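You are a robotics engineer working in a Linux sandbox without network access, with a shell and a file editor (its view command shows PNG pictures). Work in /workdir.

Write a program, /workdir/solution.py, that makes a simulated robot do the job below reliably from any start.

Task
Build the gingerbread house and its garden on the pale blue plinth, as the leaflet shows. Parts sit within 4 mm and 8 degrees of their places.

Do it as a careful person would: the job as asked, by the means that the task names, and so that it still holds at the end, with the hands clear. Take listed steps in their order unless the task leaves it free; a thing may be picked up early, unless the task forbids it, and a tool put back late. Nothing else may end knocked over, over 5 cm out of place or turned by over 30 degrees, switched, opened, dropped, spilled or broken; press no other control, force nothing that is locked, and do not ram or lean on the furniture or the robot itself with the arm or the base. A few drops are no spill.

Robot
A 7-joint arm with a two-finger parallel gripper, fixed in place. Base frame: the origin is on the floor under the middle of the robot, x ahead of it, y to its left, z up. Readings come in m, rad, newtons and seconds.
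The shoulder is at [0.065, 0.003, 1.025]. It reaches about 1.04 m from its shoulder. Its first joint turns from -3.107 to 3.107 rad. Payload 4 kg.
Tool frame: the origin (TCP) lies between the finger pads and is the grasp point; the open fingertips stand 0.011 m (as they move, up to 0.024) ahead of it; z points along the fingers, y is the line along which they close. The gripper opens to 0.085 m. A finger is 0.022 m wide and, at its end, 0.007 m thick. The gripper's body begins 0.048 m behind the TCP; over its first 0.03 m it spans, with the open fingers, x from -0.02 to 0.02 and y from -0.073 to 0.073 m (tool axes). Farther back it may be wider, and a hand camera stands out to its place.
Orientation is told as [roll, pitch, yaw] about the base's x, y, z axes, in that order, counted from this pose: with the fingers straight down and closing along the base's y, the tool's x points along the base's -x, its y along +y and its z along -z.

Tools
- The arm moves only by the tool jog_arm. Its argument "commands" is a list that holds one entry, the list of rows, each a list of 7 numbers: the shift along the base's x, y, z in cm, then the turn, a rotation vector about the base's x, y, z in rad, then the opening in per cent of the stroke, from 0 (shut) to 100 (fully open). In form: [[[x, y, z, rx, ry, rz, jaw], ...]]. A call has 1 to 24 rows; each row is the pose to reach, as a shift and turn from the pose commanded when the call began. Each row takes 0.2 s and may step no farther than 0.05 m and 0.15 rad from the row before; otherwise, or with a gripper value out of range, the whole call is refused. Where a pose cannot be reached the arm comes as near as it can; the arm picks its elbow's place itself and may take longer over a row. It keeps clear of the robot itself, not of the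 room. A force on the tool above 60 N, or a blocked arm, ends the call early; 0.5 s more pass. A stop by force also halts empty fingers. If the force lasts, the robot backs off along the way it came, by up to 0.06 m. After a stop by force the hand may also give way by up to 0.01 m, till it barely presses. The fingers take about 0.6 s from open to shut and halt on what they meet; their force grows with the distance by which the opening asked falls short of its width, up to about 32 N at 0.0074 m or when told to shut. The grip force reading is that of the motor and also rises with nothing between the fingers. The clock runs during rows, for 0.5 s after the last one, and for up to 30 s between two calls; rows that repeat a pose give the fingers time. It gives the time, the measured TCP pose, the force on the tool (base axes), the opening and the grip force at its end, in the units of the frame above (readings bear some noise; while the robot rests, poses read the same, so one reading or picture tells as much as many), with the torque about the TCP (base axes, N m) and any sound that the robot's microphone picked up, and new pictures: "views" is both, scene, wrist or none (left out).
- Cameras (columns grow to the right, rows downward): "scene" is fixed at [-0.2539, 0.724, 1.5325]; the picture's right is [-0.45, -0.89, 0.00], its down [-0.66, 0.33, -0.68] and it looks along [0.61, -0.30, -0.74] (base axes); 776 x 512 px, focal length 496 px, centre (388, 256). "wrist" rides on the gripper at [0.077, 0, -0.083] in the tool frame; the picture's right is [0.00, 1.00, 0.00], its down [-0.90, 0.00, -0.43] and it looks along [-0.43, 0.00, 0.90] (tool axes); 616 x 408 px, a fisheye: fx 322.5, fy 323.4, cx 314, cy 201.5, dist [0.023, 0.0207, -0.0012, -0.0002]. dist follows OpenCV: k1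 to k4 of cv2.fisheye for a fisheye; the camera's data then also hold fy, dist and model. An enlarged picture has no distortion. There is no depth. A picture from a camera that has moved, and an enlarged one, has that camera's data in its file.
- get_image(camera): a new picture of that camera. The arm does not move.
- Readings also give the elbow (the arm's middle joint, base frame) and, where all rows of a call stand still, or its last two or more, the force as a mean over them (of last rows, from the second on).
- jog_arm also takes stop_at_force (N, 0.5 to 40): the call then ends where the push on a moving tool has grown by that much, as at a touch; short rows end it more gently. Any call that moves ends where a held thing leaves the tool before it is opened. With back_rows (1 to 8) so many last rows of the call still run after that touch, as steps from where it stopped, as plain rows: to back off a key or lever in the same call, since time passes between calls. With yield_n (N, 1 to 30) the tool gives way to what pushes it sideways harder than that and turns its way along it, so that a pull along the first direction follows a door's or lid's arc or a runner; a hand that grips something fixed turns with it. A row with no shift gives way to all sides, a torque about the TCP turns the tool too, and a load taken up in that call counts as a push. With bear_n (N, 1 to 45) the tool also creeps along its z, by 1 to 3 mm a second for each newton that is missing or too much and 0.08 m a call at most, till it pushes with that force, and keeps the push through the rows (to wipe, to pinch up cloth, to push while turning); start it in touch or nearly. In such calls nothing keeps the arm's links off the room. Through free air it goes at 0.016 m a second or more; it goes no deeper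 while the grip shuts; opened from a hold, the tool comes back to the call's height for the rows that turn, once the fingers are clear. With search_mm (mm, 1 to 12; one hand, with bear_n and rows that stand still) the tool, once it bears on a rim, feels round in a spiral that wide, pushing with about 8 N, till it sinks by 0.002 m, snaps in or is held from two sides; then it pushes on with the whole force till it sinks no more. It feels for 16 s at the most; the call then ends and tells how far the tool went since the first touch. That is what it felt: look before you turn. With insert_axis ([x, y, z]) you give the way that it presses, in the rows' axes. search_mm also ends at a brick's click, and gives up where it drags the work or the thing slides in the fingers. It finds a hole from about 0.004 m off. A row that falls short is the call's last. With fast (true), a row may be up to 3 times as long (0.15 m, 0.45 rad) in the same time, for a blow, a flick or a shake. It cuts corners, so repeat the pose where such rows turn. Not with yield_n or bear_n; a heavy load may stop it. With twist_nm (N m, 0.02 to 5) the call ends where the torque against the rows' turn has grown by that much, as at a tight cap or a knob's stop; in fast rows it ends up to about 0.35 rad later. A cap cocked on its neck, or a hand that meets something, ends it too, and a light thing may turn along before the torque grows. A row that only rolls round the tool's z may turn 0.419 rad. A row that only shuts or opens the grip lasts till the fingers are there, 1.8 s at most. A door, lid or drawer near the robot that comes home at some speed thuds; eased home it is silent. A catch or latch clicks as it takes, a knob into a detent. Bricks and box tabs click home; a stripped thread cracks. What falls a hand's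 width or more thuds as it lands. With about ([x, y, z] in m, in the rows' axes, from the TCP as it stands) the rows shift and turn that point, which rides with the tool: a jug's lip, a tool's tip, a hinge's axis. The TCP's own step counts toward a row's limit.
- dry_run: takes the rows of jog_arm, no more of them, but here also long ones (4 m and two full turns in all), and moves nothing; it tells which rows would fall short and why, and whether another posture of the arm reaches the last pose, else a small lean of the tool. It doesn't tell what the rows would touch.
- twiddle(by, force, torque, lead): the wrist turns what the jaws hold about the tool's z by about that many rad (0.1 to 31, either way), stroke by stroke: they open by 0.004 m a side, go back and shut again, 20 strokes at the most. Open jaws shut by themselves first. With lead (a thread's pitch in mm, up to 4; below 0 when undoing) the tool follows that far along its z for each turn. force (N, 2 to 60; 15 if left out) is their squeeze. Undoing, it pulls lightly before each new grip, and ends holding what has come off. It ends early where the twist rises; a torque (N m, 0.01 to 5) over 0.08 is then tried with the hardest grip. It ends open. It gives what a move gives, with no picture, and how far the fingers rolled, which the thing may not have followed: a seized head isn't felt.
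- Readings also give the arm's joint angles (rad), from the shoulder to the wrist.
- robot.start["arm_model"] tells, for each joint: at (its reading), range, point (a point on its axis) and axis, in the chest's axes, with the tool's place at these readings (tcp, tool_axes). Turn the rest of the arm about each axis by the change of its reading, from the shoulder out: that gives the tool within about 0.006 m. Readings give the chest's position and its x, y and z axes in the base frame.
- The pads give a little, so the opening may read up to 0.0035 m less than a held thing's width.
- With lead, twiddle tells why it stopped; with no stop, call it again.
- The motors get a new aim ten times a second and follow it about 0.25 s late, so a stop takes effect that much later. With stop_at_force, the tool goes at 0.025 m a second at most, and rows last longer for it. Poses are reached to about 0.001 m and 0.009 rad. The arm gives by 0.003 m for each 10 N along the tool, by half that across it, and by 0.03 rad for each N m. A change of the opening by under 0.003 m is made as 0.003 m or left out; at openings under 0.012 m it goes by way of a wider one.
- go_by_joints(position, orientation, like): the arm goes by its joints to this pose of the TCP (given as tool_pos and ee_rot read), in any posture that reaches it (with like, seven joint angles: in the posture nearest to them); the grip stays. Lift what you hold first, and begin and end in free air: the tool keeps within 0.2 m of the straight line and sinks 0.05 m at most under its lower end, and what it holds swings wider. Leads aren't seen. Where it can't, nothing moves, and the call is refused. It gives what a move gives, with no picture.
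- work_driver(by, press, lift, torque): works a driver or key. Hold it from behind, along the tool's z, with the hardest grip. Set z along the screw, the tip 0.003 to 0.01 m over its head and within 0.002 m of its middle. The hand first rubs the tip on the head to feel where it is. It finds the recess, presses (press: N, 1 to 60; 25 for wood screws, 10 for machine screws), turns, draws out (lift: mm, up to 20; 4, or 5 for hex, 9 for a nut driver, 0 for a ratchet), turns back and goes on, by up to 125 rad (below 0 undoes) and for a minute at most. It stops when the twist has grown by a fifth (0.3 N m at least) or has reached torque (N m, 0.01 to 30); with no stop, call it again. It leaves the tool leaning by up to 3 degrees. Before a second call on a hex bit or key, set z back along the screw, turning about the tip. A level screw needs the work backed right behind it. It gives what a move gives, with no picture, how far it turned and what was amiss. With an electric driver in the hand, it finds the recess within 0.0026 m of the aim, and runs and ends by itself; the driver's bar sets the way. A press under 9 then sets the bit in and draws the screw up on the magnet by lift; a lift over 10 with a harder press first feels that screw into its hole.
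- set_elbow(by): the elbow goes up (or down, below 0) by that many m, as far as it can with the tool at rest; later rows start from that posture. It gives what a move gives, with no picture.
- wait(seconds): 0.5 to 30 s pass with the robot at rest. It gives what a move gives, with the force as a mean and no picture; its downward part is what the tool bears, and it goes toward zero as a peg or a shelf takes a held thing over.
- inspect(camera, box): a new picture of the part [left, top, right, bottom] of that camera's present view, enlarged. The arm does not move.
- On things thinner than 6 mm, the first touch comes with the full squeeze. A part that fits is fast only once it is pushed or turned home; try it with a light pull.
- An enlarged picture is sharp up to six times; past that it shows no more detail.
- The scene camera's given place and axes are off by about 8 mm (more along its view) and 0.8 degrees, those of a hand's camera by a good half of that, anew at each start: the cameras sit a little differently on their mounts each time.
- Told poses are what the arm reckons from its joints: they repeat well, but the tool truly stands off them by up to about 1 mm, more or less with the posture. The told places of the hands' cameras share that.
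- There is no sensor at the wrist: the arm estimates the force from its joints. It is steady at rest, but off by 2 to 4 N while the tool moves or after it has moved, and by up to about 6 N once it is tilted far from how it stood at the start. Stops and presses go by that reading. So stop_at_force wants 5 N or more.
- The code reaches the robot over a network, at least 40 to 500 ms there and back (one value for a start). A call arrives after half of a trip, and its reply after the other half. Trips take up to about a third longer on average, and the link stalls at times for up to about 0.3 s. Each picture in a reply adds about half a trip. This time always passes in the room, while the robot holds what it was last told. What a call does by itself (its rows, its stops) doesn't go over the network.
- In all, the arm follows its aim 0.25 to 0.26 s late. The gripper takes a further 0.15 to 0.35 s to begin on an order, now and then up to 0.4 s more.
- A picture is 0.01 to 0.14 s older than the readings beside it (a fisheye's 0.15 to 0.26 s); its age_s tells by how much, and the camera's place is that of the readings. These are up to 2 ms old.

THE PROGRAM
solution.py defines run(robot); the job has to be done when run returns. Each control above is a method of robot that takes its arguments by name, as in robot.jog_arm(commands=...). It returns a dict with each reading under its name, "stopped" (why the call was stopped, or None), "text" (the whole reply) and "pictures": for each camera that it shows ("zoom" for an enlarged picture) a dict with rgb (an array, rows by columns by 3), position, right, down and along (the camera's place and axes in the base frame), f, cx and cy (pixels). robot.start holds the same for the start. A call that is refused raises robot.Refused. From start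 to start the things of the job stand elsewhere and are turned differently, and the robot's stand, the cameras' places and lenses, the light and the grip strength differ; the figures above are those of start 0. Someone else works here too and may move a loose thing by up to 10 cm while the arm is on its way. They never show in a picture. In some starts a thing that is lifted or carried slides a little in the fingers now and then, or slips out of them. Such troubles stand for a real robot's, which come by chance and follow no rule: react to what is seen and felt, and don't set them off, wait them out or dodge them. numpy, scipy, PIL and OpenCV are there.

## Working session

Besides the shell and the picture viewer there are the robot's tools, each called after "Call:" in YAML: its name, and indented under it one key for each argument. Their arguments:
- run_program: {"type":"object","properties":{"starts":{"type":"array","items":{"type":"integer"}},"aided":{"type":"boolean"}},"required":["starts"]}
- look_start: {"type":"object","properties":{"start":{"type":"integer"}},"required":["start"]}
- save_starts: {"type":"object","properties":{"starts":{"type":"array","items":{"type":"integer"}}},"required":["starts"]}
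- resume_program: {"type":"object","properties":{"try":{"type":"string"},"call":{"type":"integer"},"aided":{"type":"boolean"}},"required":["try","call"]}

Start 0 reads:
time_s: 0.0
tool_pos: [0.459, -0.0292, 1.0469]
ee_rot: [0.0, 0.0, -0.002]
contact_force: [0.0, 0.0, 0.0]
moment: [0.0, 0.0, 0.0]
gripper_width: 0.0853
grip_force: 0.0
joint angles: [2.147, -0.796, 1.395, 1.621, 0.784, 1.66, 2.405]
elbow: [0.23, -0.2431, 1.3241]
chest position: [0.0, 0.0001, 1.0249]
chest axes: [[1.0, -0.0002, 0.0], [0.0002, 1.0, 0.0], [0.0, 0.0, 1.0]]
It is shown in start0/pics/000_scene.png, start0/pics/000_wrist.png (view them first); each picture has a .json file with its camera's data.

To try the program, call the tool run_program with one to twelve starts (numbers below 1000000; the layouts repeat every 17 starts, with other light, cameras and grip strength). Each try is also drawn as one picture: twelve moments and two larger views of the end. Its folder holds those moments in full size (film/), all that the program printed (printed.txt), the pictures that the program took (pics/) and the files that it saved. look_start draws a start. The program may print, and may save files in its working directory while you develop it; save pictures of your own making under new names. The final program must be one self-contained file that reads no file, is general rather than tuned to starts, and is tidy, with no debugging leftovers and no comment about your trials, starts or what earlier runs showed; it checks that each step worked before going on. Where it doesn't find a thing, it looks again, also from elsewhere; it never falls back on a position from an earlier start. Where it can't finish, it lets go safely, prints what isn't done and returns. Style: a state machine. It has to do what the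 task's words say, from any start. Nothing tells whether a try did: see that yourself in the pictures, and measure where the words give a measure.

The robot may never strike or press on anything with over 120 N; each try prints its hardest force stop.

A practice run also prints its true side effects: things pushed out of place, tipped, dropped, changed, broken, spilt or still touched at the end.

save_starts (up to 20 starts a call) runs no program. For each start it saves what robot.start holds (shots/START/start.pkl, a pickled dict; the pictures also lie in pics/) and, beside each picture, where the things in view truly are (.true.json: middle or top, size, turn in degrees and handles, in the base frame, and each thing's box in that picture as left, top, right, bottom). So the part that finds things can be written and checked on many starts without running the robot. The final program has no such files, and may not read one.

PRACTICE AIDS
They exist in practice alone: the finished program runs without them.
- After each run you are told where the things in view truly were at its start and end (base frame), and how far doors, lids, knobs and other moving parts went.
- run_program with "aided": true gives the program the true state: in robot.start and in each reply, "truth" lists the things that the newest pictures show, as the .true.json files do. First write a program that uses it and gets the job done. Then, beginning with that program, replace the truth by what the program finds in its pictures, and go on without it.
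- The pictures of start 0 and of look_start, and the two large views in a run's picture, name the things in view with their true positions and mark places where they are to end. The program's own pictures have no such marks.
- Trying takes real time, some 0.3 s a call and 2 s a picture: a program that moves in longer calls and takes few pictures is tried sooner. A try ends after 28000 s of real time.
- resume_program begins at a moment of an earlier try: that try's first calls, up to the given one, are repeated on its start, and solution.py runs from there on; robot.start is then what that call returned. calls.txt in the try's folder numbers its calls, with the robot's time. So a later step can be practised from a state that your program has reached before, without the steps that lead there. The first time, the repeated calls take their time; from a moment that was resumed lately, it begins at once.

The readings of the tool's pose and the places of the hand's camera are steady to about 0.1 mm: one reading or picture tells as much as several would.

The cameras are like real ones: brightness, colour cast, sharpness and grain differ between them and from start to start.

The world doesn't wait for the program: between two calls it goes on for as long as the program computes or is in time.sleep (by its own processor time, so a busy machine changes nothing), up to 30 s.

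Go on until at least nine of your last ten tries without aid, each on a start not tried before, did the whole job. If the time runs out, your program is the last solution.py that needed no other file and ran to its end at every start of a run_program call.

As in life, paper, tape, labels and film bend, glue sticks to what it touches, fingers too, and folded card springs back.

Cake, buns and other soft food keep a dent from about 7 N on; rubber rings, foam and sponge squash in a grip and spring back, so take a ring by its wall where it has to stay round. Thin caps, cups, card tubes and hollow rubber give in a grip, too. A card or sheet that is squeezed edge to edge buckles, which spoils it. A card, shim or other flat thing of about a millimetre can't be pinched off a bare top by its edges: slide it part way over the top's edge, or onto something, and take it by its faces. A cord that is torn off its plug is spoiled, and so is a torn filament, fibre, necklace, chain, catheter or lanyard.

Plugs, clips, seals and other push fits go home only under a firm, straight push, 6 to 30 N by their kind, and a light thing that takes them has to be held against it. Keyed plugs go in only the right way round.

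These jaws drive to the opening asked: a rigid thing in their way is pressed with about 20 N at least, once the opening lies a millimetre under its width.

```bash
cd /workdir; ls -laR . | head -50; cat start0/pics/*.json
```

```text
.:
total 16
drwxr-xr-x  4 agent agent 4096 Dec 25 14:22 .
drwxr-xr-x 22 root  root  4096 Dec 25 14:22 ..
drwxr-xr-x  2 agent agent 4096 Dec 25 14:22 pics
drwxr-xr-x  3 agent agent 4096 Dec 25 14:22 start0

./pics:
total 8
drwxr-xr-x 2 agent agent 4096 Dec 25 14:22 .
drwxr-xr-x 4 agent agent 4096 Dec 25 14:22 ..

./start0:
total 12
drwxr-xr-x 3 agent agent 4096 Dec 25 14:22 .
drwxr-xr-x 4 agent agent 4096 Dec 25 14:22 ..
drwxr-xr-x 2 agent agent 4096 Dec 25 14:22 pics

./start0/pics:
total 1000
drwxr-xr-x 2 agent agent   4096 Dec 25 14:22 .
drwxr-xr-x 3 agent agent   4096 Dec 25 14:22 ..
-rw-r--r-- 1 agent agent    198 Jan  1  1970 000_scene.json
-rw-r--r-- 1 agent agent 679126 Jan  1  1970 000_scene.png
-rw-r--r-- 1 agent agent    270 Jan  1  1970 000_wrist.json
-rw-r--r-- 1 agent agent 326050 Jan  1  1970 000_wrist.png
{"position": [-0.2539, 0.724, 1.5325], "right": [-0.4478, -0.8941, 0.0], "down": [-0.6574, 0.3292, -0.6778], "along": [0.6061, -0.3035, -0.7352], "f": 496.1, "cx": 388.0, "cy": 256.0, "age_s": 0.11}{"position": [0.382, -0.029, 1.13], "right": [0.0016, 1.0, -0.0012], "down": [0.9025, -0.0009, 0.4308], "along": [0.4308, -0.0018, -0.9025], "f": 322.5, "cx": 314.0, "cy": 201.5, "fy": 323.4, "dist": [0.023, 0.0207, -0.0012, -0.0002], "model": "fisheye", "age_s": 0.185}
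```

View /workdir/start0/pics/000_scene.png

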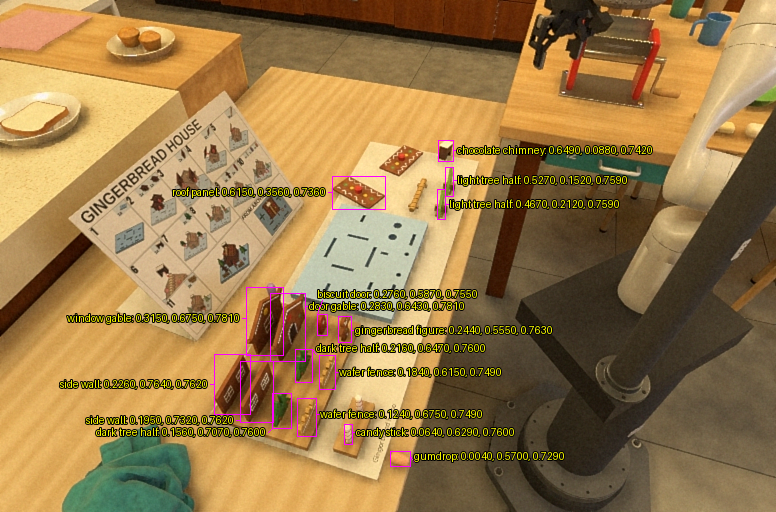

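View /workdir/start0/pics/000_wrist.png

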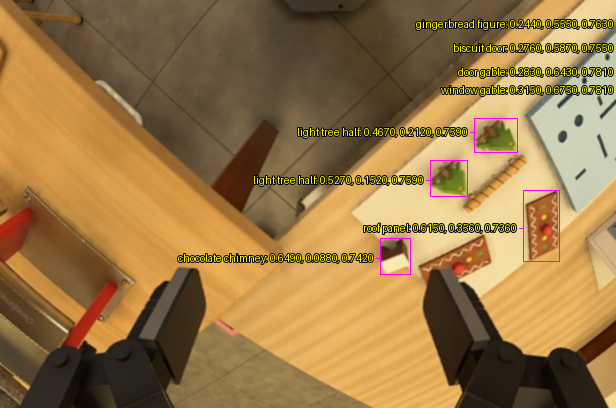

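Call:
save_starts:
  starts: [0,1,2,3,4,5,6,7,8,9,10,11,12,13,14,15,16]

```text
shots/0: start.pkl, pics/000_scene.true.json, pics/000_wrist.true.json
shots/1: start.pkl, pics/000_scene.true.json, pics/000_wrist.true.json
shots/2: start.pkl, pics/000_scene.true.json, pics/000_wrist.true.json
shots/3: start.pkl, pics/000_scene.true.json, pics/000_wrist.true.json
shots/4: start.pkl, pics/000_scene.true.json, pics/000_wrist.true.json
shots/5: start.pkl, pics/000_scene.true.json, pics/000_wrist.true.json
shots/6: start.pkl, pics/000_scene.true.json, pics/000_wrist.true.json
shots/7: start.pkl, pics/000_scene.true.json, pics/000_wrist.true.json
shots/8: start.pkl, pics/000_scene.true.json, pics/000_wrist.true.json
shots/9: start.pkl, pics/000_scene.true.json, pics/000_wrist.true.json
shots/10: start.pkl, pics/000_scene.true.json, pics/000_wrist.true.json
shots/11: start.pkl, pics/000_scene.true.json, pics/000_wrist.true.json
shots/12: start.pkl, pics/000_scene.true.json, pics/000_wrist.true.json
shots/13: start.pkl, pics/000_scene.true.json, pics/000_wrist.true.json
shots/14: start.pkl, pics/000_scene.true.json, pics/000_wrist.true.json
shots/15: start.pkl, pics/000_scene.true.json, pics/000_wrist.true.json
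shots/16: start.pkl, pics/000_scene.true.json, pics/000_wrist.true.json
```

```bash
cd /workdir; nproc; free -g; python3 -c "import sys,numpy,scipy,cv2,PIL;print(sys.version,numpy.__version__,scipy.__version__,cv2.__version__,PIL.__version__)"; pip list 2>/dev/null | head -60; ls shots shots/0 shots/0/*
```

```text
2
               total        used        free      shared  buff/cache   available
Mem:               3           0           3           0           0           3
Swap:              0           0           0
3.13.15 (main, Aug  5 2026, 12:25:43) [GCC 15.3.0] 2.3.5 1.16.1 4.12.0 12.3.0
shots/0/start.pkl

shots:
0
1
10
11
12
13
14
15
16
2
3
4
5
6
7
8
9

shots/0:
pics
start.pkl

shots/0/pics:
000_scene.json
000_scene.png
000_scene.true.json
000_wrist.json
000_wrist.png
000_wrist.true.json
```

```bash
cd /workdir; cat shots/0/pics/000_scene.true.json; echo; cat shots/0/pics/000_wrist.true.json; python3 -c "
import pickle
d=pickle.load(open('shots/0/start.pkl','rb'))
for k,v in d.items():
    if k=='pictures':
        for c,p in v.items(): print(c,{a:(b.shape if a=='rgb' else b) for a,b in p.items()})
    else: print(k,repr(v))
"
```

```text
{"time_s": 0.0, "things": [{"name": "candy stick", "centre": [0.064, 0.629, 0.76], "size": [0.01, 0.01, 0.062], "yaw": -45.0, "tilt": 0, "foot_top_z": [0.729, 0.791], "box": [344, 424, 352, 444]}, {"name": "window gable", "centre": [0.315, 0.675, 0.781], "size": [0.129, 0.007, 0.105], "yaw": -45.0, "tilt": 0, "foot_top_z": [0.729, 0.834], "box": [246, 287, 283, 355]}, {"name": "side wall", "centre": [0.226, 0.764, 0.762], "size": [0.084, 0.007, 0.067], "yaw": -45.0, "tilt": 0, "foot_top_z": [0.729, 0.796], "box": [214, 354, 250, 414]}, {"name": "side wall", "centre": [0.195, 0.732, 0.762], "size": [0.084, 0.007, 0.067], "yaw":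 -45.0, "tilt": 0, "foot_top_z": [0.729, 0.796], "box": [240, 361, 273, 422]}, {"name": "chocolate chimney", "centre": [0.649, 0.088, 0.742], "size": [0.037, 0.023, 0.039], "yaw": -58.0, "tilt": 10, "foot_top_z": [0.72, 0.765], "box": [438, 140, 453, 161]}, {"name": "door gable", "centre": [0.283, 0.643, 0.781], "size": [0.129, 0.007, 0.105], "yaw": -45.0, "tilt": 0, "foot_top_z": [0.729, 0.834], "box": [270, 293, 305, 361]}, {"name": "dark tree half", "centre": [0.156, 0.707, 0.76], "size": [0.054, 0.007, 0.062], "yaw": -45.0, "tilt": 0, "foot_top_z": [0.729, 0.791], "box": [272, 393, 291, 428]}, {"name": "dark tree half", "centre": [0.216, 0.647, 0.76], "size": [0.054, 0.007, 0.062], "yaw": -45.0, "tilt": 0, "foot_top_z": [0.729, 0.791], "box": [295, 349, 312, 382]}, {"name": "biscuit door", "centre": [0.276, 0.587, 0.755], "size": [0.024, 0.007, 0.053], "yaw": -45.0, "tilt": 0, "foot_top_z": [0.729, 0.782], "box": [317, 314, 327, 335]}, {"name": "gingerbread figure", "centre": [0.244, 0.555, 0.763], "size": [0.046, 0.007, 0.068], "yaw": -45.0, "tilt": 0, "foot_top_z": [0.729, 0.796], "box": [338, 316, 351, 342]}, {"name": "wafer fence", "centre": [0.124, 0.675, 0.749], "size": [0.054, 0.007, 0.04], "yaw": -45.0, "tilt": 0, "foot_top_z": [0.729, 0.769], "box": [297, 398, 316, 436]}, {"name": "wafer fence", "centre": [0.184, 0.615, 0.749], "size": [0.054, 0.007, 0.04], "yaw": -45.0, "tilt": 0, "foot_top_z": [0.729, 0.769], "box": [319, 355, 335, 389]}, {"name": "light tree half", "centre": [0.467, 0.212, 0.759], "size": [0.054, 0.007, 0.066], "yaw": -45.0, "tilt": 0, "foot_top_z": [0.726, 0.792], "box": [437, 189, 445, 219]}, {"name": "roof panel", "centre": [0.615, 0.356, 0.736], "size": [0.062, 0.118, 0.02], "yaw": 113.0, "tilt": 0, "foot_top_z": [0.726, 0.746], "box":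 [332, 176, 385, 209]}, {"name": "gumdrop", "centre": [0.004, 0.57, 0.729], "size": [0.018, 0.018, 0.029], "yaw": -45.0, "tilt": 90, "foot_top_z": [0.717, 0.741], "box": [390, 451, 410, 466]}, {"name": "light tree half", "centre": [0.527, 0.152, 0.759], "size": [0.054, 0.007, 0.066], "yaw": -45.0, "tilt": 0, "foot_top_z": [0.726, 0.792], "box": [445, 167, 453, 196]}]}
{"time_s": 0.0, "things": [{"name": "candy stick", "centre": [0.064, 0.629, 0.76], "size": [0.01, 0.01, 0.062], "yaw": -45.0, "tilt": 0, "foot_top_z": [0.729, 0.791]}, {"name": "window gable", "centre": [0.315, 0.675, 0.781], "size": [0.129, 0.007, 0.105], "yaw": -45.0, "tilt": 0, "foot_top_z": [0.729, 0.834], "box": [681, 80, 694, 101]}, {"name": "side wall", "centre": [0.226, 0.764, 0.762], "size": [0.084, 0.007, 0.067], "yaw": -45.0, "tilt": 0, "foot_top_z": [0.729, 0.796]}, {"name": "side wall", "centre": [0.195, 0.732, 0.762], "size": [0.084, 0.007, 0.067], "yaw": -45.0, "tilt": 0, "foot_top_z": [0.729, 0.796]}, {"name": "chocolate chimney", "centre": [0.649, 0.088, 0.742], "size": [0.037, 0.023, 0.039], "yaw": -58.0, "tilt": 10, "foot_top_z": [0.72, 0.765], "box": [380, 238, 410, 274]}, {"name": "door gable", "centre": [0.283, 0.643, 0.781], "size": [0.129, 0.007, 0.105], "yaw": -45.0, "tilt": 0, "foot_top_z": [0.729, 0.834], "box": [675, 58, 691, 82]}, {"name": "dark tree half", "centre": [0.156, 0.707, 0.76], "size": [0.054, 0.007, 0.062], "yaw": -45.0, "tilt": 0, "foot_top_z": [0.729, 0.791]}, {"name": "dark tree half", "centre": [0.216, 0.647, 0.76], "size": [0.054, 0.007, 0.062], "yaw": -45.0, "tilt": 0, "foot_top_z": [0.729, 0.791]}, {"name": "biscuit door", "centre": [0.276, 0.587, 0.755], "size": [0.024, 0.007, 0.053], "yaw": -45.0, "tilt": 0, "foot_top_z": [0.729, 0.782], "box": [670, 38, 686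, 60]}, {"name": "gingerbread figure", "centre": [0.244, 0.555, 0.763], "size": [0.046, 0.007, 0.068], "yaw": -45.0, "tilt": 0, "foot_top_z": [0.729, 0.796], "box": [661, 14, 681, 40]}, {"name": "wafer fence", "centre": [0.124, 0.675, 0.749], "size": [0.054, 0.007, 0.04], "yaw": -45.0, "tilt": 0, "foot_top_z": [0.729, 0.769]}, {"name": "wafer fence", "centre": [0.184, 0.615, 0.749], "size": [0.054, 0.007, 0.04], "yaw": -45.0, "tilt": 0, "foot_top_z": [0.729, 0.769]}, {"name": "light tree half", "centre": [0.467, 0.212, 0.759], "size": [0.054, 0.007, 0.066], "yaw": -45.0, "tilt": 0, "foot_top_z": [0.726, 0.792], "box": [474, 118, 517, 152]}, {"name": "roof panel", "centre": [0.615, 0.356, 0.736], "size": [0.062, 0.118, 0.02], "yaw": 113.0, "tilt": 0, "foot_top_z": [0.726, 0.746], "box": [523, 190, 559, 261]}, {"name": "gumdrop", "centre": [0.004, 0.57, 0.729], "size": [0.018, 0.018, 0.029], "yaw": -45.0, "tilt": 90, "foot_top_z": [0.717, 0.741]}, {"name": "light tree half", "centre": [0.527, 0.152, 0.759], "size": [0.054, 0.007, 0.066], "yaw": -45.0, "tilt": 0, "foot_top_z": [0.726, 0.792], "box": [430, 160, 467, 196]}]}stopped None
text 'time_s: 0.0\ntool_pos: [0.459, -0.0292, 1.0469]\nee_rot: [0.0, 0.0, -0.002]\ncontact_force: [0.0, 0.0, 0.0]\nmoment: [0.0, 0.0, 0.0]\ngripper_width: 0.0853\ngrip_force: 0.0\njoint angles: [2.147, -0.796, 1.395, 1.621, 0.784, 1.66, 2.405]\nelbow: [0.23, -0.2431, 1.3241]\nchest position: [0.0, 0.0001, 1.0249]\nchest axes: [[1.0, -0.0002, 0.0], [0.0002, 1.0, 0.0], [0.0, 0.0, 1.0]]'
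time_s 0.0
tool_pos [0.459, -0.0292, 1.0469]
ee_rot [0.0, 0.0, -0.002]
contact_force [0.0, 0.0, 0.0]
moment [0.0, 0.0, 0.0]
gripper_width 0.0853
grip_force 0.0
joint angles [2.147, -0.796, 1.395, 1.621, 0.784, 1.66, 2.405]
elbow [0.23, -0.2431, 1.3241]
chest position [0.0, 0.0001, 1.0249]
chest axes [[1.0, -0.0002, 0.0], [0.0002, 1.0, 0.0], [0.0, 0.0, 1.0]]
scene {'position': array([-0.2539,  0.724 ,  1.5325]), 'right': array([-0.4478, -0.8941,  0.    ]), 'down': array([-0.6574,  0.3292, -0.6778]), 'along': array([ 0.6061, -0.3035, -0.7352]), 'f': 496.1, 'cx': 388.0, 'cy': 256.0, 'age_s': 0.11, 'rgb': (512, 776, 3)}
wrist {'position': array([ 0.382, -0.029,  1.13 ]), 'right': array([ 0.0016,  1.    , -0.0012]), 'down': array([ 9.025e-01, -9.000e-04,  4.308e-01]), 'along': array([ 0.4308, -0.0018, -0.9025]), 'f': 322.5, 'cx': 314.0, 'cy': 201.5, 'fy': 323.4, 'dist': array([ 0.023 ,  0.0207, -0.0012, -0.0002]), 'model': 'fisheye', 'age_s': 0.185, 'rgb': (408, 616, 3)}
arm_model {'at': [2.14641, -0.79587, 1.39504, 1.62141, 0.78435, 1.65946, 2.40489], 'range': [[-3.05433, 3.05433], [-2.19911, 2.19911], [-3.05433, 3.05433], [0.03491, 2.53073], [-3.05433, 3.05433], [-2.04204, 2.04204], [-3.05433, 3.05433]], 'point': [[0.06, 0.0, -0.1284], [0.0645, 0.0029, 0.0], [0.1517, -0.1197, 0.1472], [0.2302, -0.2427, 0.2989], [0.3808, -0.1003, 0.322], [0.4589, -0.0294, 0.3315], [0.4589, -0.0292, 0.164]], 'axis': [[0.0, 0.0, 1.0], [-0.8388, -0.5444, 0.0], [-0.3889, 0.5993, -0.6997], [-0.5217, 0.4827, 0.7034], [-0.7386, -0.6682, -0.0893], [-0.6708, 0.7416, -0.0003], [-0.0007, -0.0003, 1.0]], 'slides': [False, False, False, False, False, False, False], 'tcp': [0.459, -0.0292, 0.022], 'tool_axes': [[-1.0, 0.0013, -0.0007], [0.0013, 1.0, 0.0003], [0.0007, 0.0003, -1.0]]}
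```

```bash
cd /workdir; python3 -c "
from PIL import Image
import numpy as np
for a in range(0,17,6):
    ims=[Image.open(f'shots/{i}/pics/000_scene.png') for i in range(a,min(a+6,17))]
    W,H=776,512
    M=Image.new('RGB',(W*2,H*3))
    for k,im in enumerate(ims): M.paste(im,((k%2)*W,(k//2)*H))
    M.save(f'pics/mont{a}.png')
"
```

```text
(no output)
```

View /workdir/pics/mont0.png

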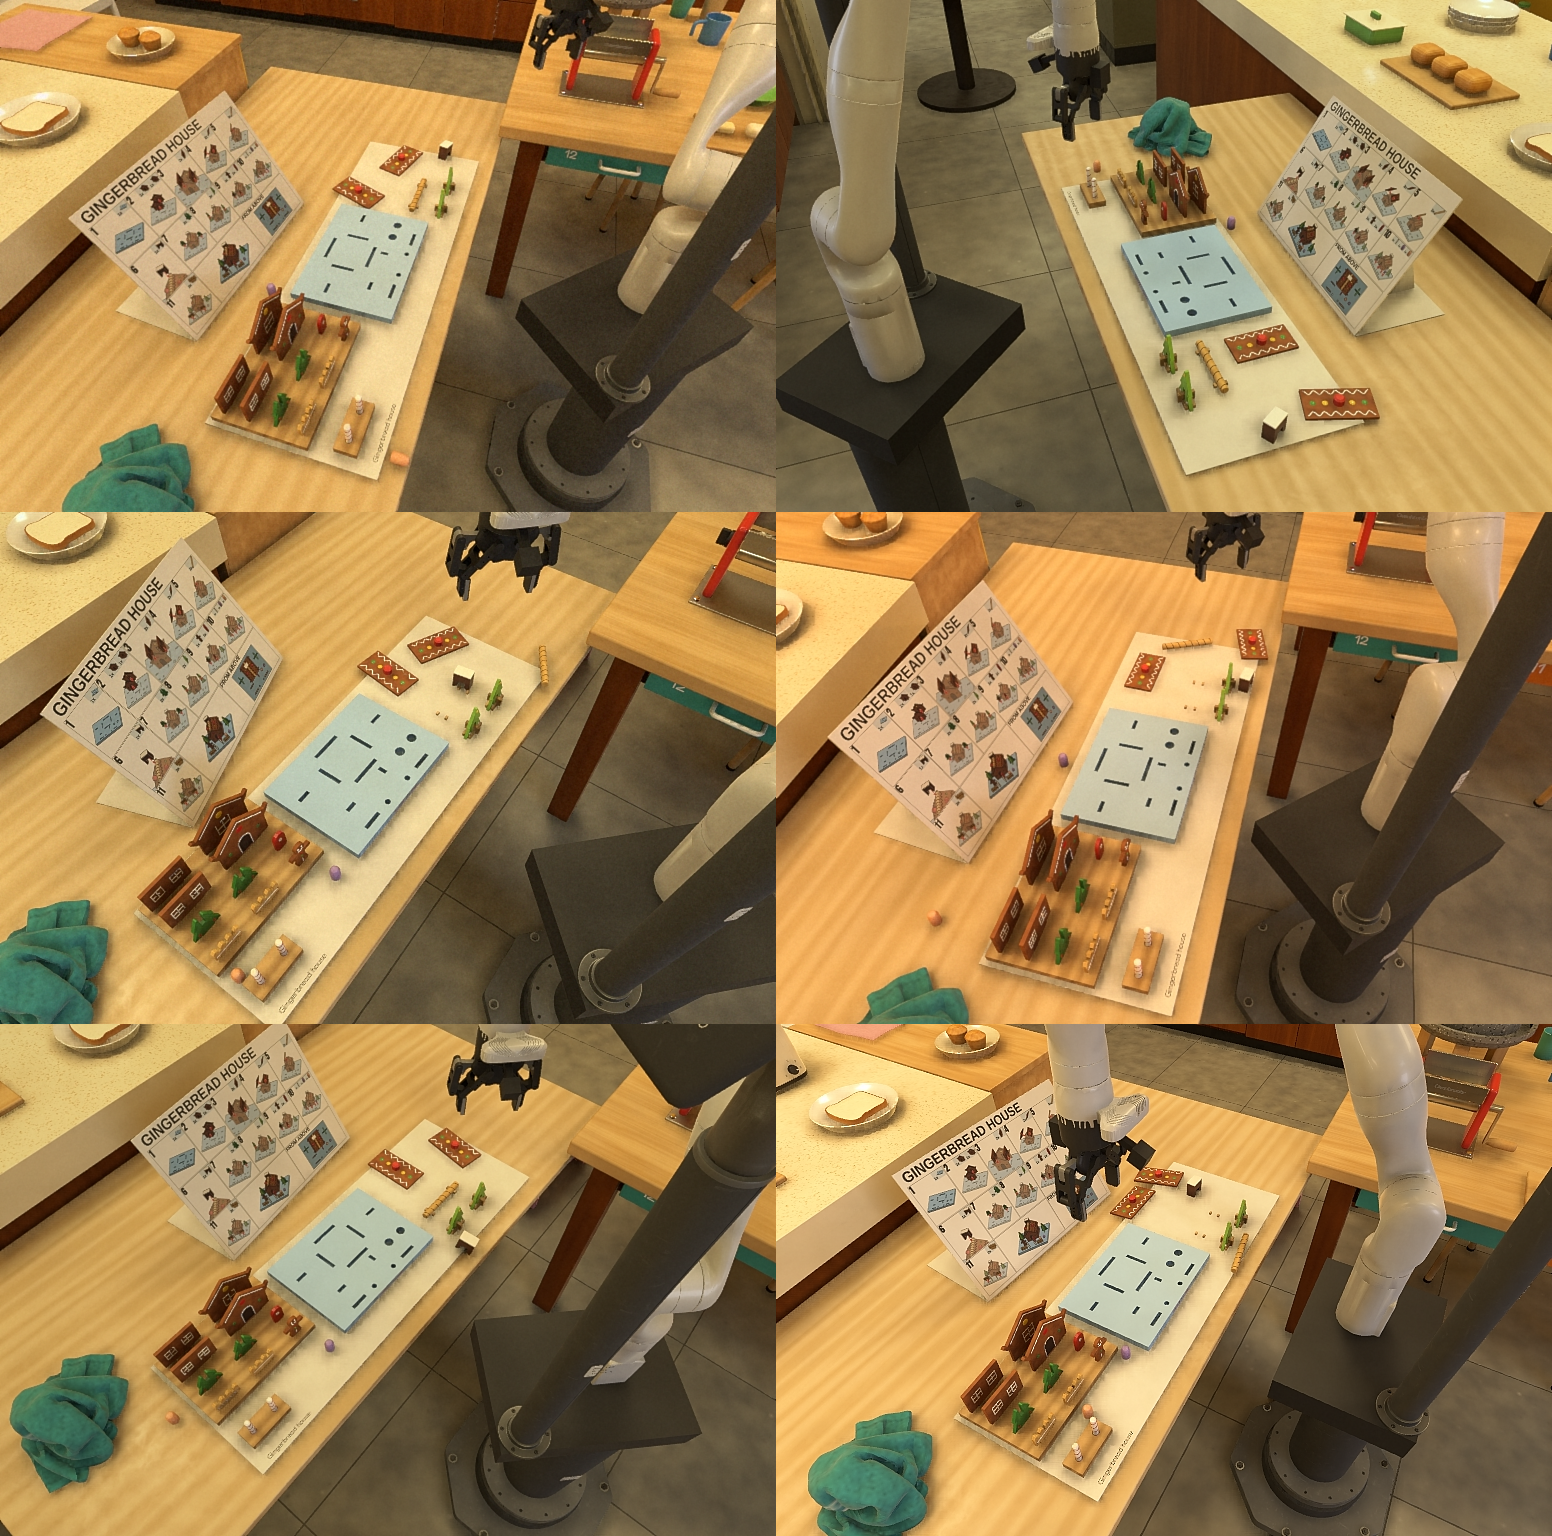

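View /workdir/pics/mont6.png

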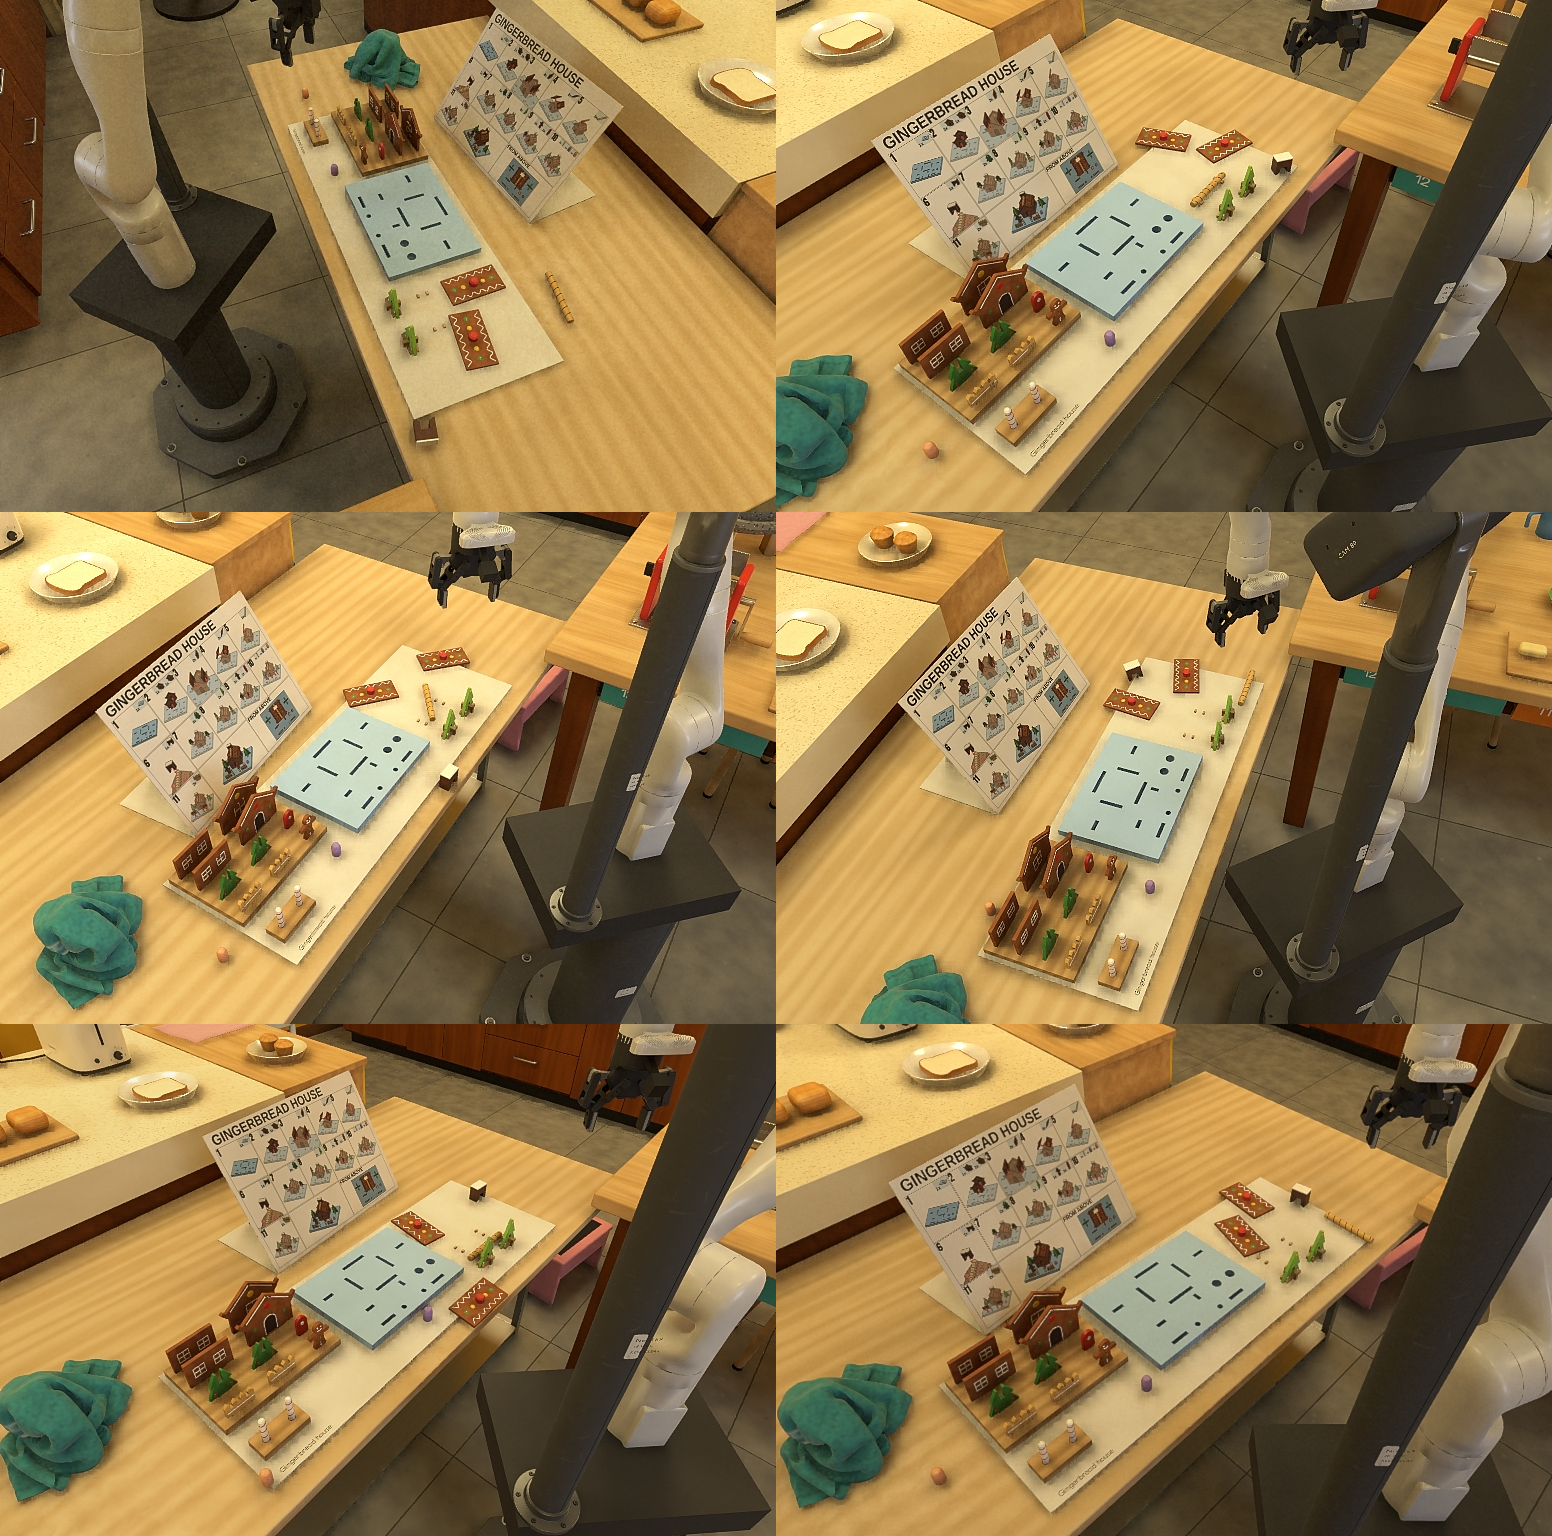

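View /workdir/pics/mont12.png

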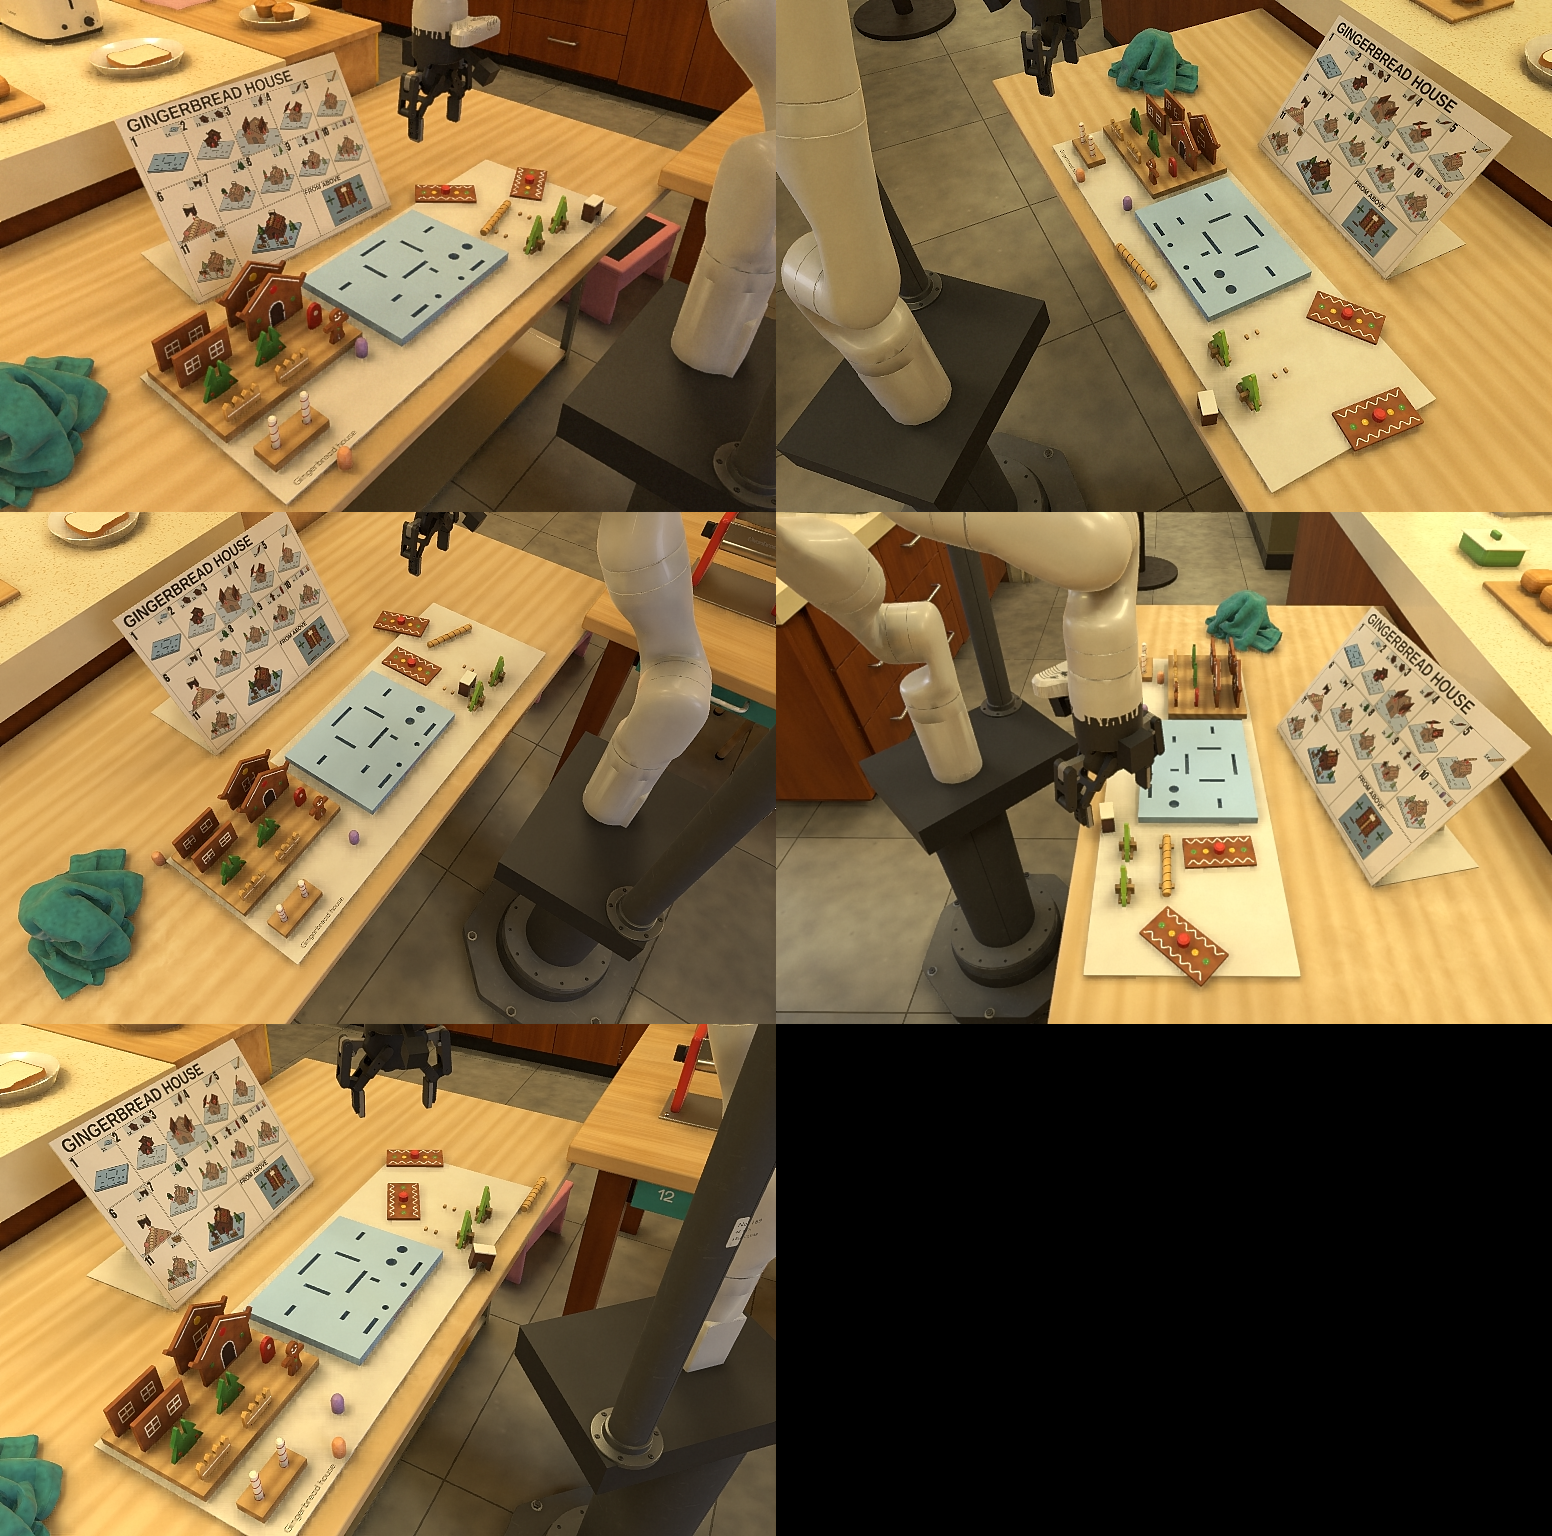

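```bash
cd /workdir; python3 -c "
import json,pickle
for i in range(17):
    d=pickle.load(open(f'shots/{i}/start.pkl','rb'))
    print('---',i,d['tool_pos'],d['ee_rot'],d['joint angles'],d['chest position'],d['pictures']['scene']['position'],d['pictures']['scene']['f'])
    if i<4:
      t=json.load(open(f'shots/{i}/pics/000_scene.true.json'))
      for x in sorted(t['things'],key=lambda x:x['name']): print('  ',x['name'],x['centre'],x['size'],x['yaw'],x['tilt'],x['foot_top_z'],[k for k in x if k not in('name','centre','size','yaw','tilt','foot_top_z','box')])
"
```

```text
--- 0 [0.459, -0.0292, 1.0469] [0.0, 0.0, -0.002] [2.147, -0.796, 1.395, 1.621, 0.784, 1.66, 2.405] [0.0, 0.0001, 1.0249] [-0.2539  0.724   1.5325] 496.1
   biscuit door [0.276, 0.587, 0.755] [0.024, 0.007, 0.053] -45.0 0 [0.729, 0.782] []
   candy stick [0.064, 0.629, 0.76] [0.01, 0.01, 0.062] -45.0 0 [0.729, 0.791] []
   chocolate chimney [0.649, 0.088, 0.742] [0.037, 0.023, 0.039] -58.0 10 [0.72, 0.765] []
   dark tree half [0.156, 0.707, 0.76] [0.054, 0.007, 0.062] -45.0 0 [0.729, 0.791] []
   dark tree half [0.216, 0.647, 0.76] [0.054, 0.007, 0.062] -45.0 0 [0.729, 0.791] []
   door gable [0.283, 0.643, 0.781] [0.129, 0.007, 0.105] -45.0 0 [0.729, 0.834] []
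   gingerbread figure [0.244, 0.555, 0.763] [0.046, 0.007, 0.068] -45.0 0 [0.729, 0.796] []
   gumdrop [0.004, 0.57, 0.729] [0.018, 0.018, 0.029] -45.0 90 [0.717, 0.741] []
   light tree half [0.467, 0.212, 0.759] [0.054, 0.007, 0.066] -45.0 0 [0.726, 0.792] []
   light tree half [0.527, 0.152, 0.759] [0.054, 0.007, 0.066] -45.0 0 [0.726, 0.792] []
   roof panel [0.615, 0.356, 0.736] [0.062, 0.118, 0.02] 113.0 0 [0.726, 0.746] []
   side wall [0.226, 0.764, 0.762] [0.084, 0.007, 0.067] -45.0 0 [0.729, 0.796] []
   side wall [0.195, 0.732, 0.762] [0.084, 0.007, 0.067] -45.0 0 [0.729, 0.796] []
   wafer fence [0.124, 0.675, 0.749] [0.054, 0.007, 0.04] -45.0 0 [0.729, 0.769] []
   wafer fence [0.184, 0.615, 0.749] [0.054, 0.007, 0.04] -45.0 0 [0.729, 0.769] []
   window gable [0.315, 0.675, 0.781] [0.129, 0.007, 0.105] -45.0 0 [0.729, 0.834] []
--- 1 [0.1952, 0.4162, 1.0258] [0.0, 0.0, 0.0] [1.222, 0.33, -0.045, 1.524, 0.016, 1.288, 1.873] [-0.0, 0.0001, 1.0248] [ 0.8215 -0.5609  1.6033] 703.4
   biscuit door [0.276, 0.587, 0.755] [0.024, 0.007, 0.053] -45.0 0 [0.729, 0.782] []
   candy stick [0.064, 0.629, 0.76] [0.01, 0.01, 0.062] -45.0 0 [0.729, 0.791] []
   chocolate chimney [0.677, 0.149, 0.745] [0.037, 0.023, 0.039] 77.0 0 [0.726, 0.765] []
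   dark tree half [0.156, 0.707, 0.76] [0.054, 0.007, 0.062] -45.0 0 [0.729, 0.791] []
   dark tree half [0.216, 0.647, 0.76] [0.054, 0.007, 0.062] -45.0 0 [0.729, 0.791] []
   door gable [0.283, 0.643, 0.781] [0.129, 0.007, 0.105] -45.0 0 [0.729, 0.834] []
   gingerbread figure [0.244, 0.555, 0.763] [0.046, 0.007, 0.068] -45.0 0 [0.729, 0.796] []
   gumdrop [0.025, 0.728, 0.734] [0.018, 0.018, 0.029] 155.0 0 [0.72, 0.749] []
   light tree half [0.467, 0.212, 0.759] [0.054, 0.007, 0.066] -45.0 0 [0.726, 0.792] []
   light tree half [0.527, 0.152, 0.759] [0.054, 0.007, 0.066] -45.0 0 [0.726, 0.792] []
   roof panel [0.594, 0.325, 0.736] [0.062, 0.118, 0.02] -45.0 0 [0.726, 0.746] []
   side wall [0.226, 0.764, 0.762] [0.084, 0.007, 0.067] -45.0 0 [0.729, 0.796] []
   side wall [0.194, 0.732, 0.762] [0.084, 0.007, 0.067] -45.0 0 [0.729, 0.796] []
   wafer fence [0.124, 0.675, 0.749] [0.054, 0.007, 0.04] -45.0 0 [0.729, 0.769] []
   wafer fence [0.184, 0.615, 0.749] [0.054, 0.007, 0.04] -45.0 0 [0.729, 0.769] []
   window gable [0.315, 0.675, 0.781] [0.129, 0.007, 0.105] -45.0 0 [0.729, 0.834] []
--- 2 [0.4157, 0.256, 1.0748] [0.0, 0.0, 0.0] [0.478, 0.316, -0.204, 1.393, 0.063, 1.44, 2.461] [0.0, 0.0, 1.0247] [-0.2265  0.5088  1.621 ] 573.8
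   biscuit door [0.241, 0.622, 0.755] [0.024, 0.007, 0.053] -45.0 0 [0.729, 0.782] []
   candy stick [0.028, 0.665, 0.76] [0.01, 0.01, 0.062] -45.0 0 [0.729, 0.791] []
   chocolate chimney [0.547, 0.238, 0.745] [0.037, 0.023, 0.039] 53.0 0 [0.726, 0.765] []
   dark tree half [0.12, 0.742, 0.76] [0.054, 0.007, 0.062] -45.0 0 [0.729, 0.791] []
   dark tree half [0.18, 0.682, 0.76] [0.054, 0.007, 0.062] -45.0 0 [0.729, 0.791] []
   door gable [0.248, 0.679, 0.781] [0.129, 0.007, 0.105] -45.0 0 [0.729, 0.834] []
   gingerbread figure [0.209, 0.59, 0.763] [0.046, 0.007, 0.068] -45.0 0 [0.729, 0.796] []
   gumdrop [0.042, 0.698, 0.74] [0.018, 0.018, 0.029] 160.0 0 [0.726, 0.755] []
   light tree half [0.431, 0.247, 0.759] [0.054, 0.007, 0.066] -45.0 0 [0.726, 0.792] []
   light tree half [0.491, 0.187, 0.759] [0.054, 0.007, 0.066] -45.0 0 [0.726, 0.792] []
   roof panel [0.603, 0.382, 0.736] [0.062, 0.118, 0.02] 126.0 0 [0.726, 0.746] []
   side wall [0.191, 0.799, 0.762] [0.084, 0.007, 0.067] -45.0 0 [0.729, 0.796] []
   side wall [0.159, 0.767, 0.762] [0.084, 0.007, 0.067] -45.0 0 [0.729, 0.796] []
   wafer fence [0.089, 0.711, 0.749] [0.054, 0.007, 0.04] -45.0 0 [0.729, 0.769] []
   wafer fence [0.149, 0.651, 0.749] [0.054, 0.007, 0.04] -45.0 0 [0.729, 0.769] []
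   window gable [0.279, 0.711, 0.781] [0.129, 0.007, 0.105] -45.0 0 [0.729, 0.834] []
--- 3 [0.5408, 0.0553, 0.9892] [0.0, 0.0, 0.0] [-0.422, 0.635, -0.944, 1.422, 0.517, 1.344, 2.599] [-0.0002, -0.0001, 1.025] [-0.2583  0.6623  1.5841] 582.2
   biscuit door [0.241, 0.481, 0.755] [0.024, 0.007, 0.053] -45.0 0 [0.729, 0.782] []
   candy stick [0.028, 0.523, 0.76] [0.01, 0.01, 0.062] -45.0 0 [0.729, 0.791] []
   chocolate chimney [0.472, 0.015, 0.745] [0.037, 0.023, 0.039] 126.0 0 [0.726, 0.765] []
   dark tree half [0.12, 0.601, 0.76] [0.054, 0.007, 0.062] -45.0 0 [0.729, 0.791] []
   dark tree half [0.18, 0.541, 0.76] [0.054, 0.007, 0.062] -45.0 0 [0.729, 0.791] []
   door gable [0.248, 0.537, 0.781] [0.129, 0.007, 0.105] -45.0 0 [0.729, 0.834] []
   gingerbread figure [0.209, 0.449, 0.763] [0.046, 0.007, 0.068] -45.0 0 [0.729, 0.796] []
   gumdrop [0.272, 0.756, 0.734] [0.018, 0.018, 0.029] 160.0 0 [0.72, 0.749] []
   light tree half [0.431, 0.106, 0.759] [0.054, 0.007, 0.066] -45.0 0 [0.726, 0.792] []
   light tree half [0.491, 0.046, 0.759] [0.054, 0.007, 0.066] -45.0 0 [0.726, 0.792] []
   roof panel [0.622, 0.181, 0.736] [0.062, 0.118, 0.02] -136.0 0 [0.726, 0.746] []
   side wall [0.191, 0.658, 0.762] [0.084, 0.007, 0.067] -45.0 0 [0.729, 0.796] []
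   side wall [0.159, 0.626, 0.762] [0.084, 0.007, 0.067] -45.0 0 [0.729, 0.796] []
   wafer fence [0.089, 0.569, 0.749] [0.054, 0.007, 0.04] -45.0 0 [0.729, 0.769] []
   wafer fence [0.149, 0.509, 0.749] [0.054, 0.007, 0.04] -45.0 0 [0.729, 0.769] []
   window gable [0.279, 0.569, 0.781] [0.129, 0.007, 0.105] -45.0 0 [0.729, 0.834] []
--- 4 [0.4226, 0.1812, 1.0317] [0.0, 0.0, 0.0] [-0.026, 0.318, -0.658, 1.597, 0.201, 1.293, 2.478] [0.0, 0.0, 1.0247] [-0.2815  0.419   1.6663] 542.8
--- 5 [0.4866, 0.2413, 1.0606] [-0.001, 0.001, -0.002] [0.271, 0.471, -0.41, 1.237, 0.183, 1.471, 2.482] [0.0002, -0.0001, 1.0248] [0.1072 0.7217 1.5571] 513.3
--- 6 [0.1475, 0.4353, 1.0115] [0.002, 0.0, 0.0] [1.367, 0.353, -0.003, 1.538, 0.002, 1.25, 1.772] [0.0, 0.0, 1.0249] [ 0.6943 -0.3837  1.5894] 519.5
--- 7 [0.5399, 0.06, 0.9745] [0.0, 0.0, 0.0] [-0.415, 0.653, -0.944, 1.452, 0.534, 1.309, 2.573] [0.0, 0.0001, 1.0249] [-0.3995  0.5008  1.5543] 587.9
--- 8 [0.4145, 0.2403, 1.0747] [0.0, 0.0, 0.002] [0.276, 0.318, -0.449, 1.419, 0.136, 1.436, 2.419] [0.0001, -0.0001, 1.0247] [-0.6398  0.6412  1.7969] 703.4
--- 9 [0.4896, 0.0182, 0.9899] [0.0, 0.0, 0.0] [-0.737, 0.791, -1.466, 1.602, 0.791, 1.475, 2.36] [-0.0001, -0.0001, 1.0249] [-0.4305  0.6173  1.8575] 703.4
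--- 10 [0.4583, -0.0448, 1.0365] [0.002, -0.002, -0.002] [2.115, -0.836, 1.374, 1.644, 0.819, 1.663, 2.407] [0.0001, 0.0001, 1.0249] [-0.3689  0.4116  1.4433] 524.6
--- 11 [0.5419, -0.0402, 1.0056] [0.0, -0.002, 0.0] [0.387, 0.513, 0.768, 1.431, -0.358, 1.339, -2.744] [-0.0001, -0.0, 1.0248] [-0.3361  0.362   1.5429] 598.3
--- 12 [0.5052, 0.0541, 0.9687] [0.0, 0.0, 0.0] [-0.492, 0.595, -0.99, 1.588, 0.518, 1.243, 2.553] [-0.0001, 0.0, 1.0247] [-0.041   0.7868  1.3784] 660.0
--- 13 [0.1493, 0.4116, 1.0565] [0.002, 0.0, -0.002] [1.342, 0.272, -0.016, 1.503, 0.003, 1.365, 1.782] [-0.0001, 0.0, 1.0247] [ 0.5355 -0.2855  1.5546] 588.5
--- 14 [0.5325, -0.1081, 0.9976] [0.0, 0.0, 0.0] [0.246, 0.524, 0.771, 1.443, -0.368, 1.321, -2.594] [0.0, 0.0, 1.0249] [0.0616 0.6521 1.6055] 564.5
--- 15 [0.5127, 0.0258, 0.9664] [0.0, 0.0, 0.0] [-0.639, 0.74, -1.246, 1.573, 0.714, 1.353, 2.45] [0.0, 0.0001, 1.0248] [ 0.872  -0.255   1.4233] 532.3
--- 16 [0.3281, 0.3643, 1.0454] [0.002, 0.0, -0.004] [0.897, 0.353, -0.054, 1.428, 0.019, 1.36, 2.189] [-0.0001, 0.0001, 1.0248] [-0.4296  0.5881  1.4396] 641.6
```

Call:
look_start:
  start: 12

```text
time_s: 0.0
tool_pos: [0.5052, 0.0541, 0.9687]
ee_rot: [0.0, 0.0, 0.0]
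contact_force: [0.0, 0.0, 0.0]
moment: [0.0, 0.0, 0.0]
gripper_width: 0.0851
grip_force: 0.0
joint angles: [-0.492, 0.595, -0.99, 1.588, 0.518, 1.243, 2.553]
elbow: [0.26, -0.1171, 1.3759]
chest position: [-0.0001, 0.0, 1.0247]
chest axes: [[1.0, 0.0, 0.0], [0.0, 1.0, 0.0], [0.0, 0.0, 1.0]]
pictures: runs/002_start12/pics/000_scene.png, runs/002_start12/pics/000_wrist.png
```

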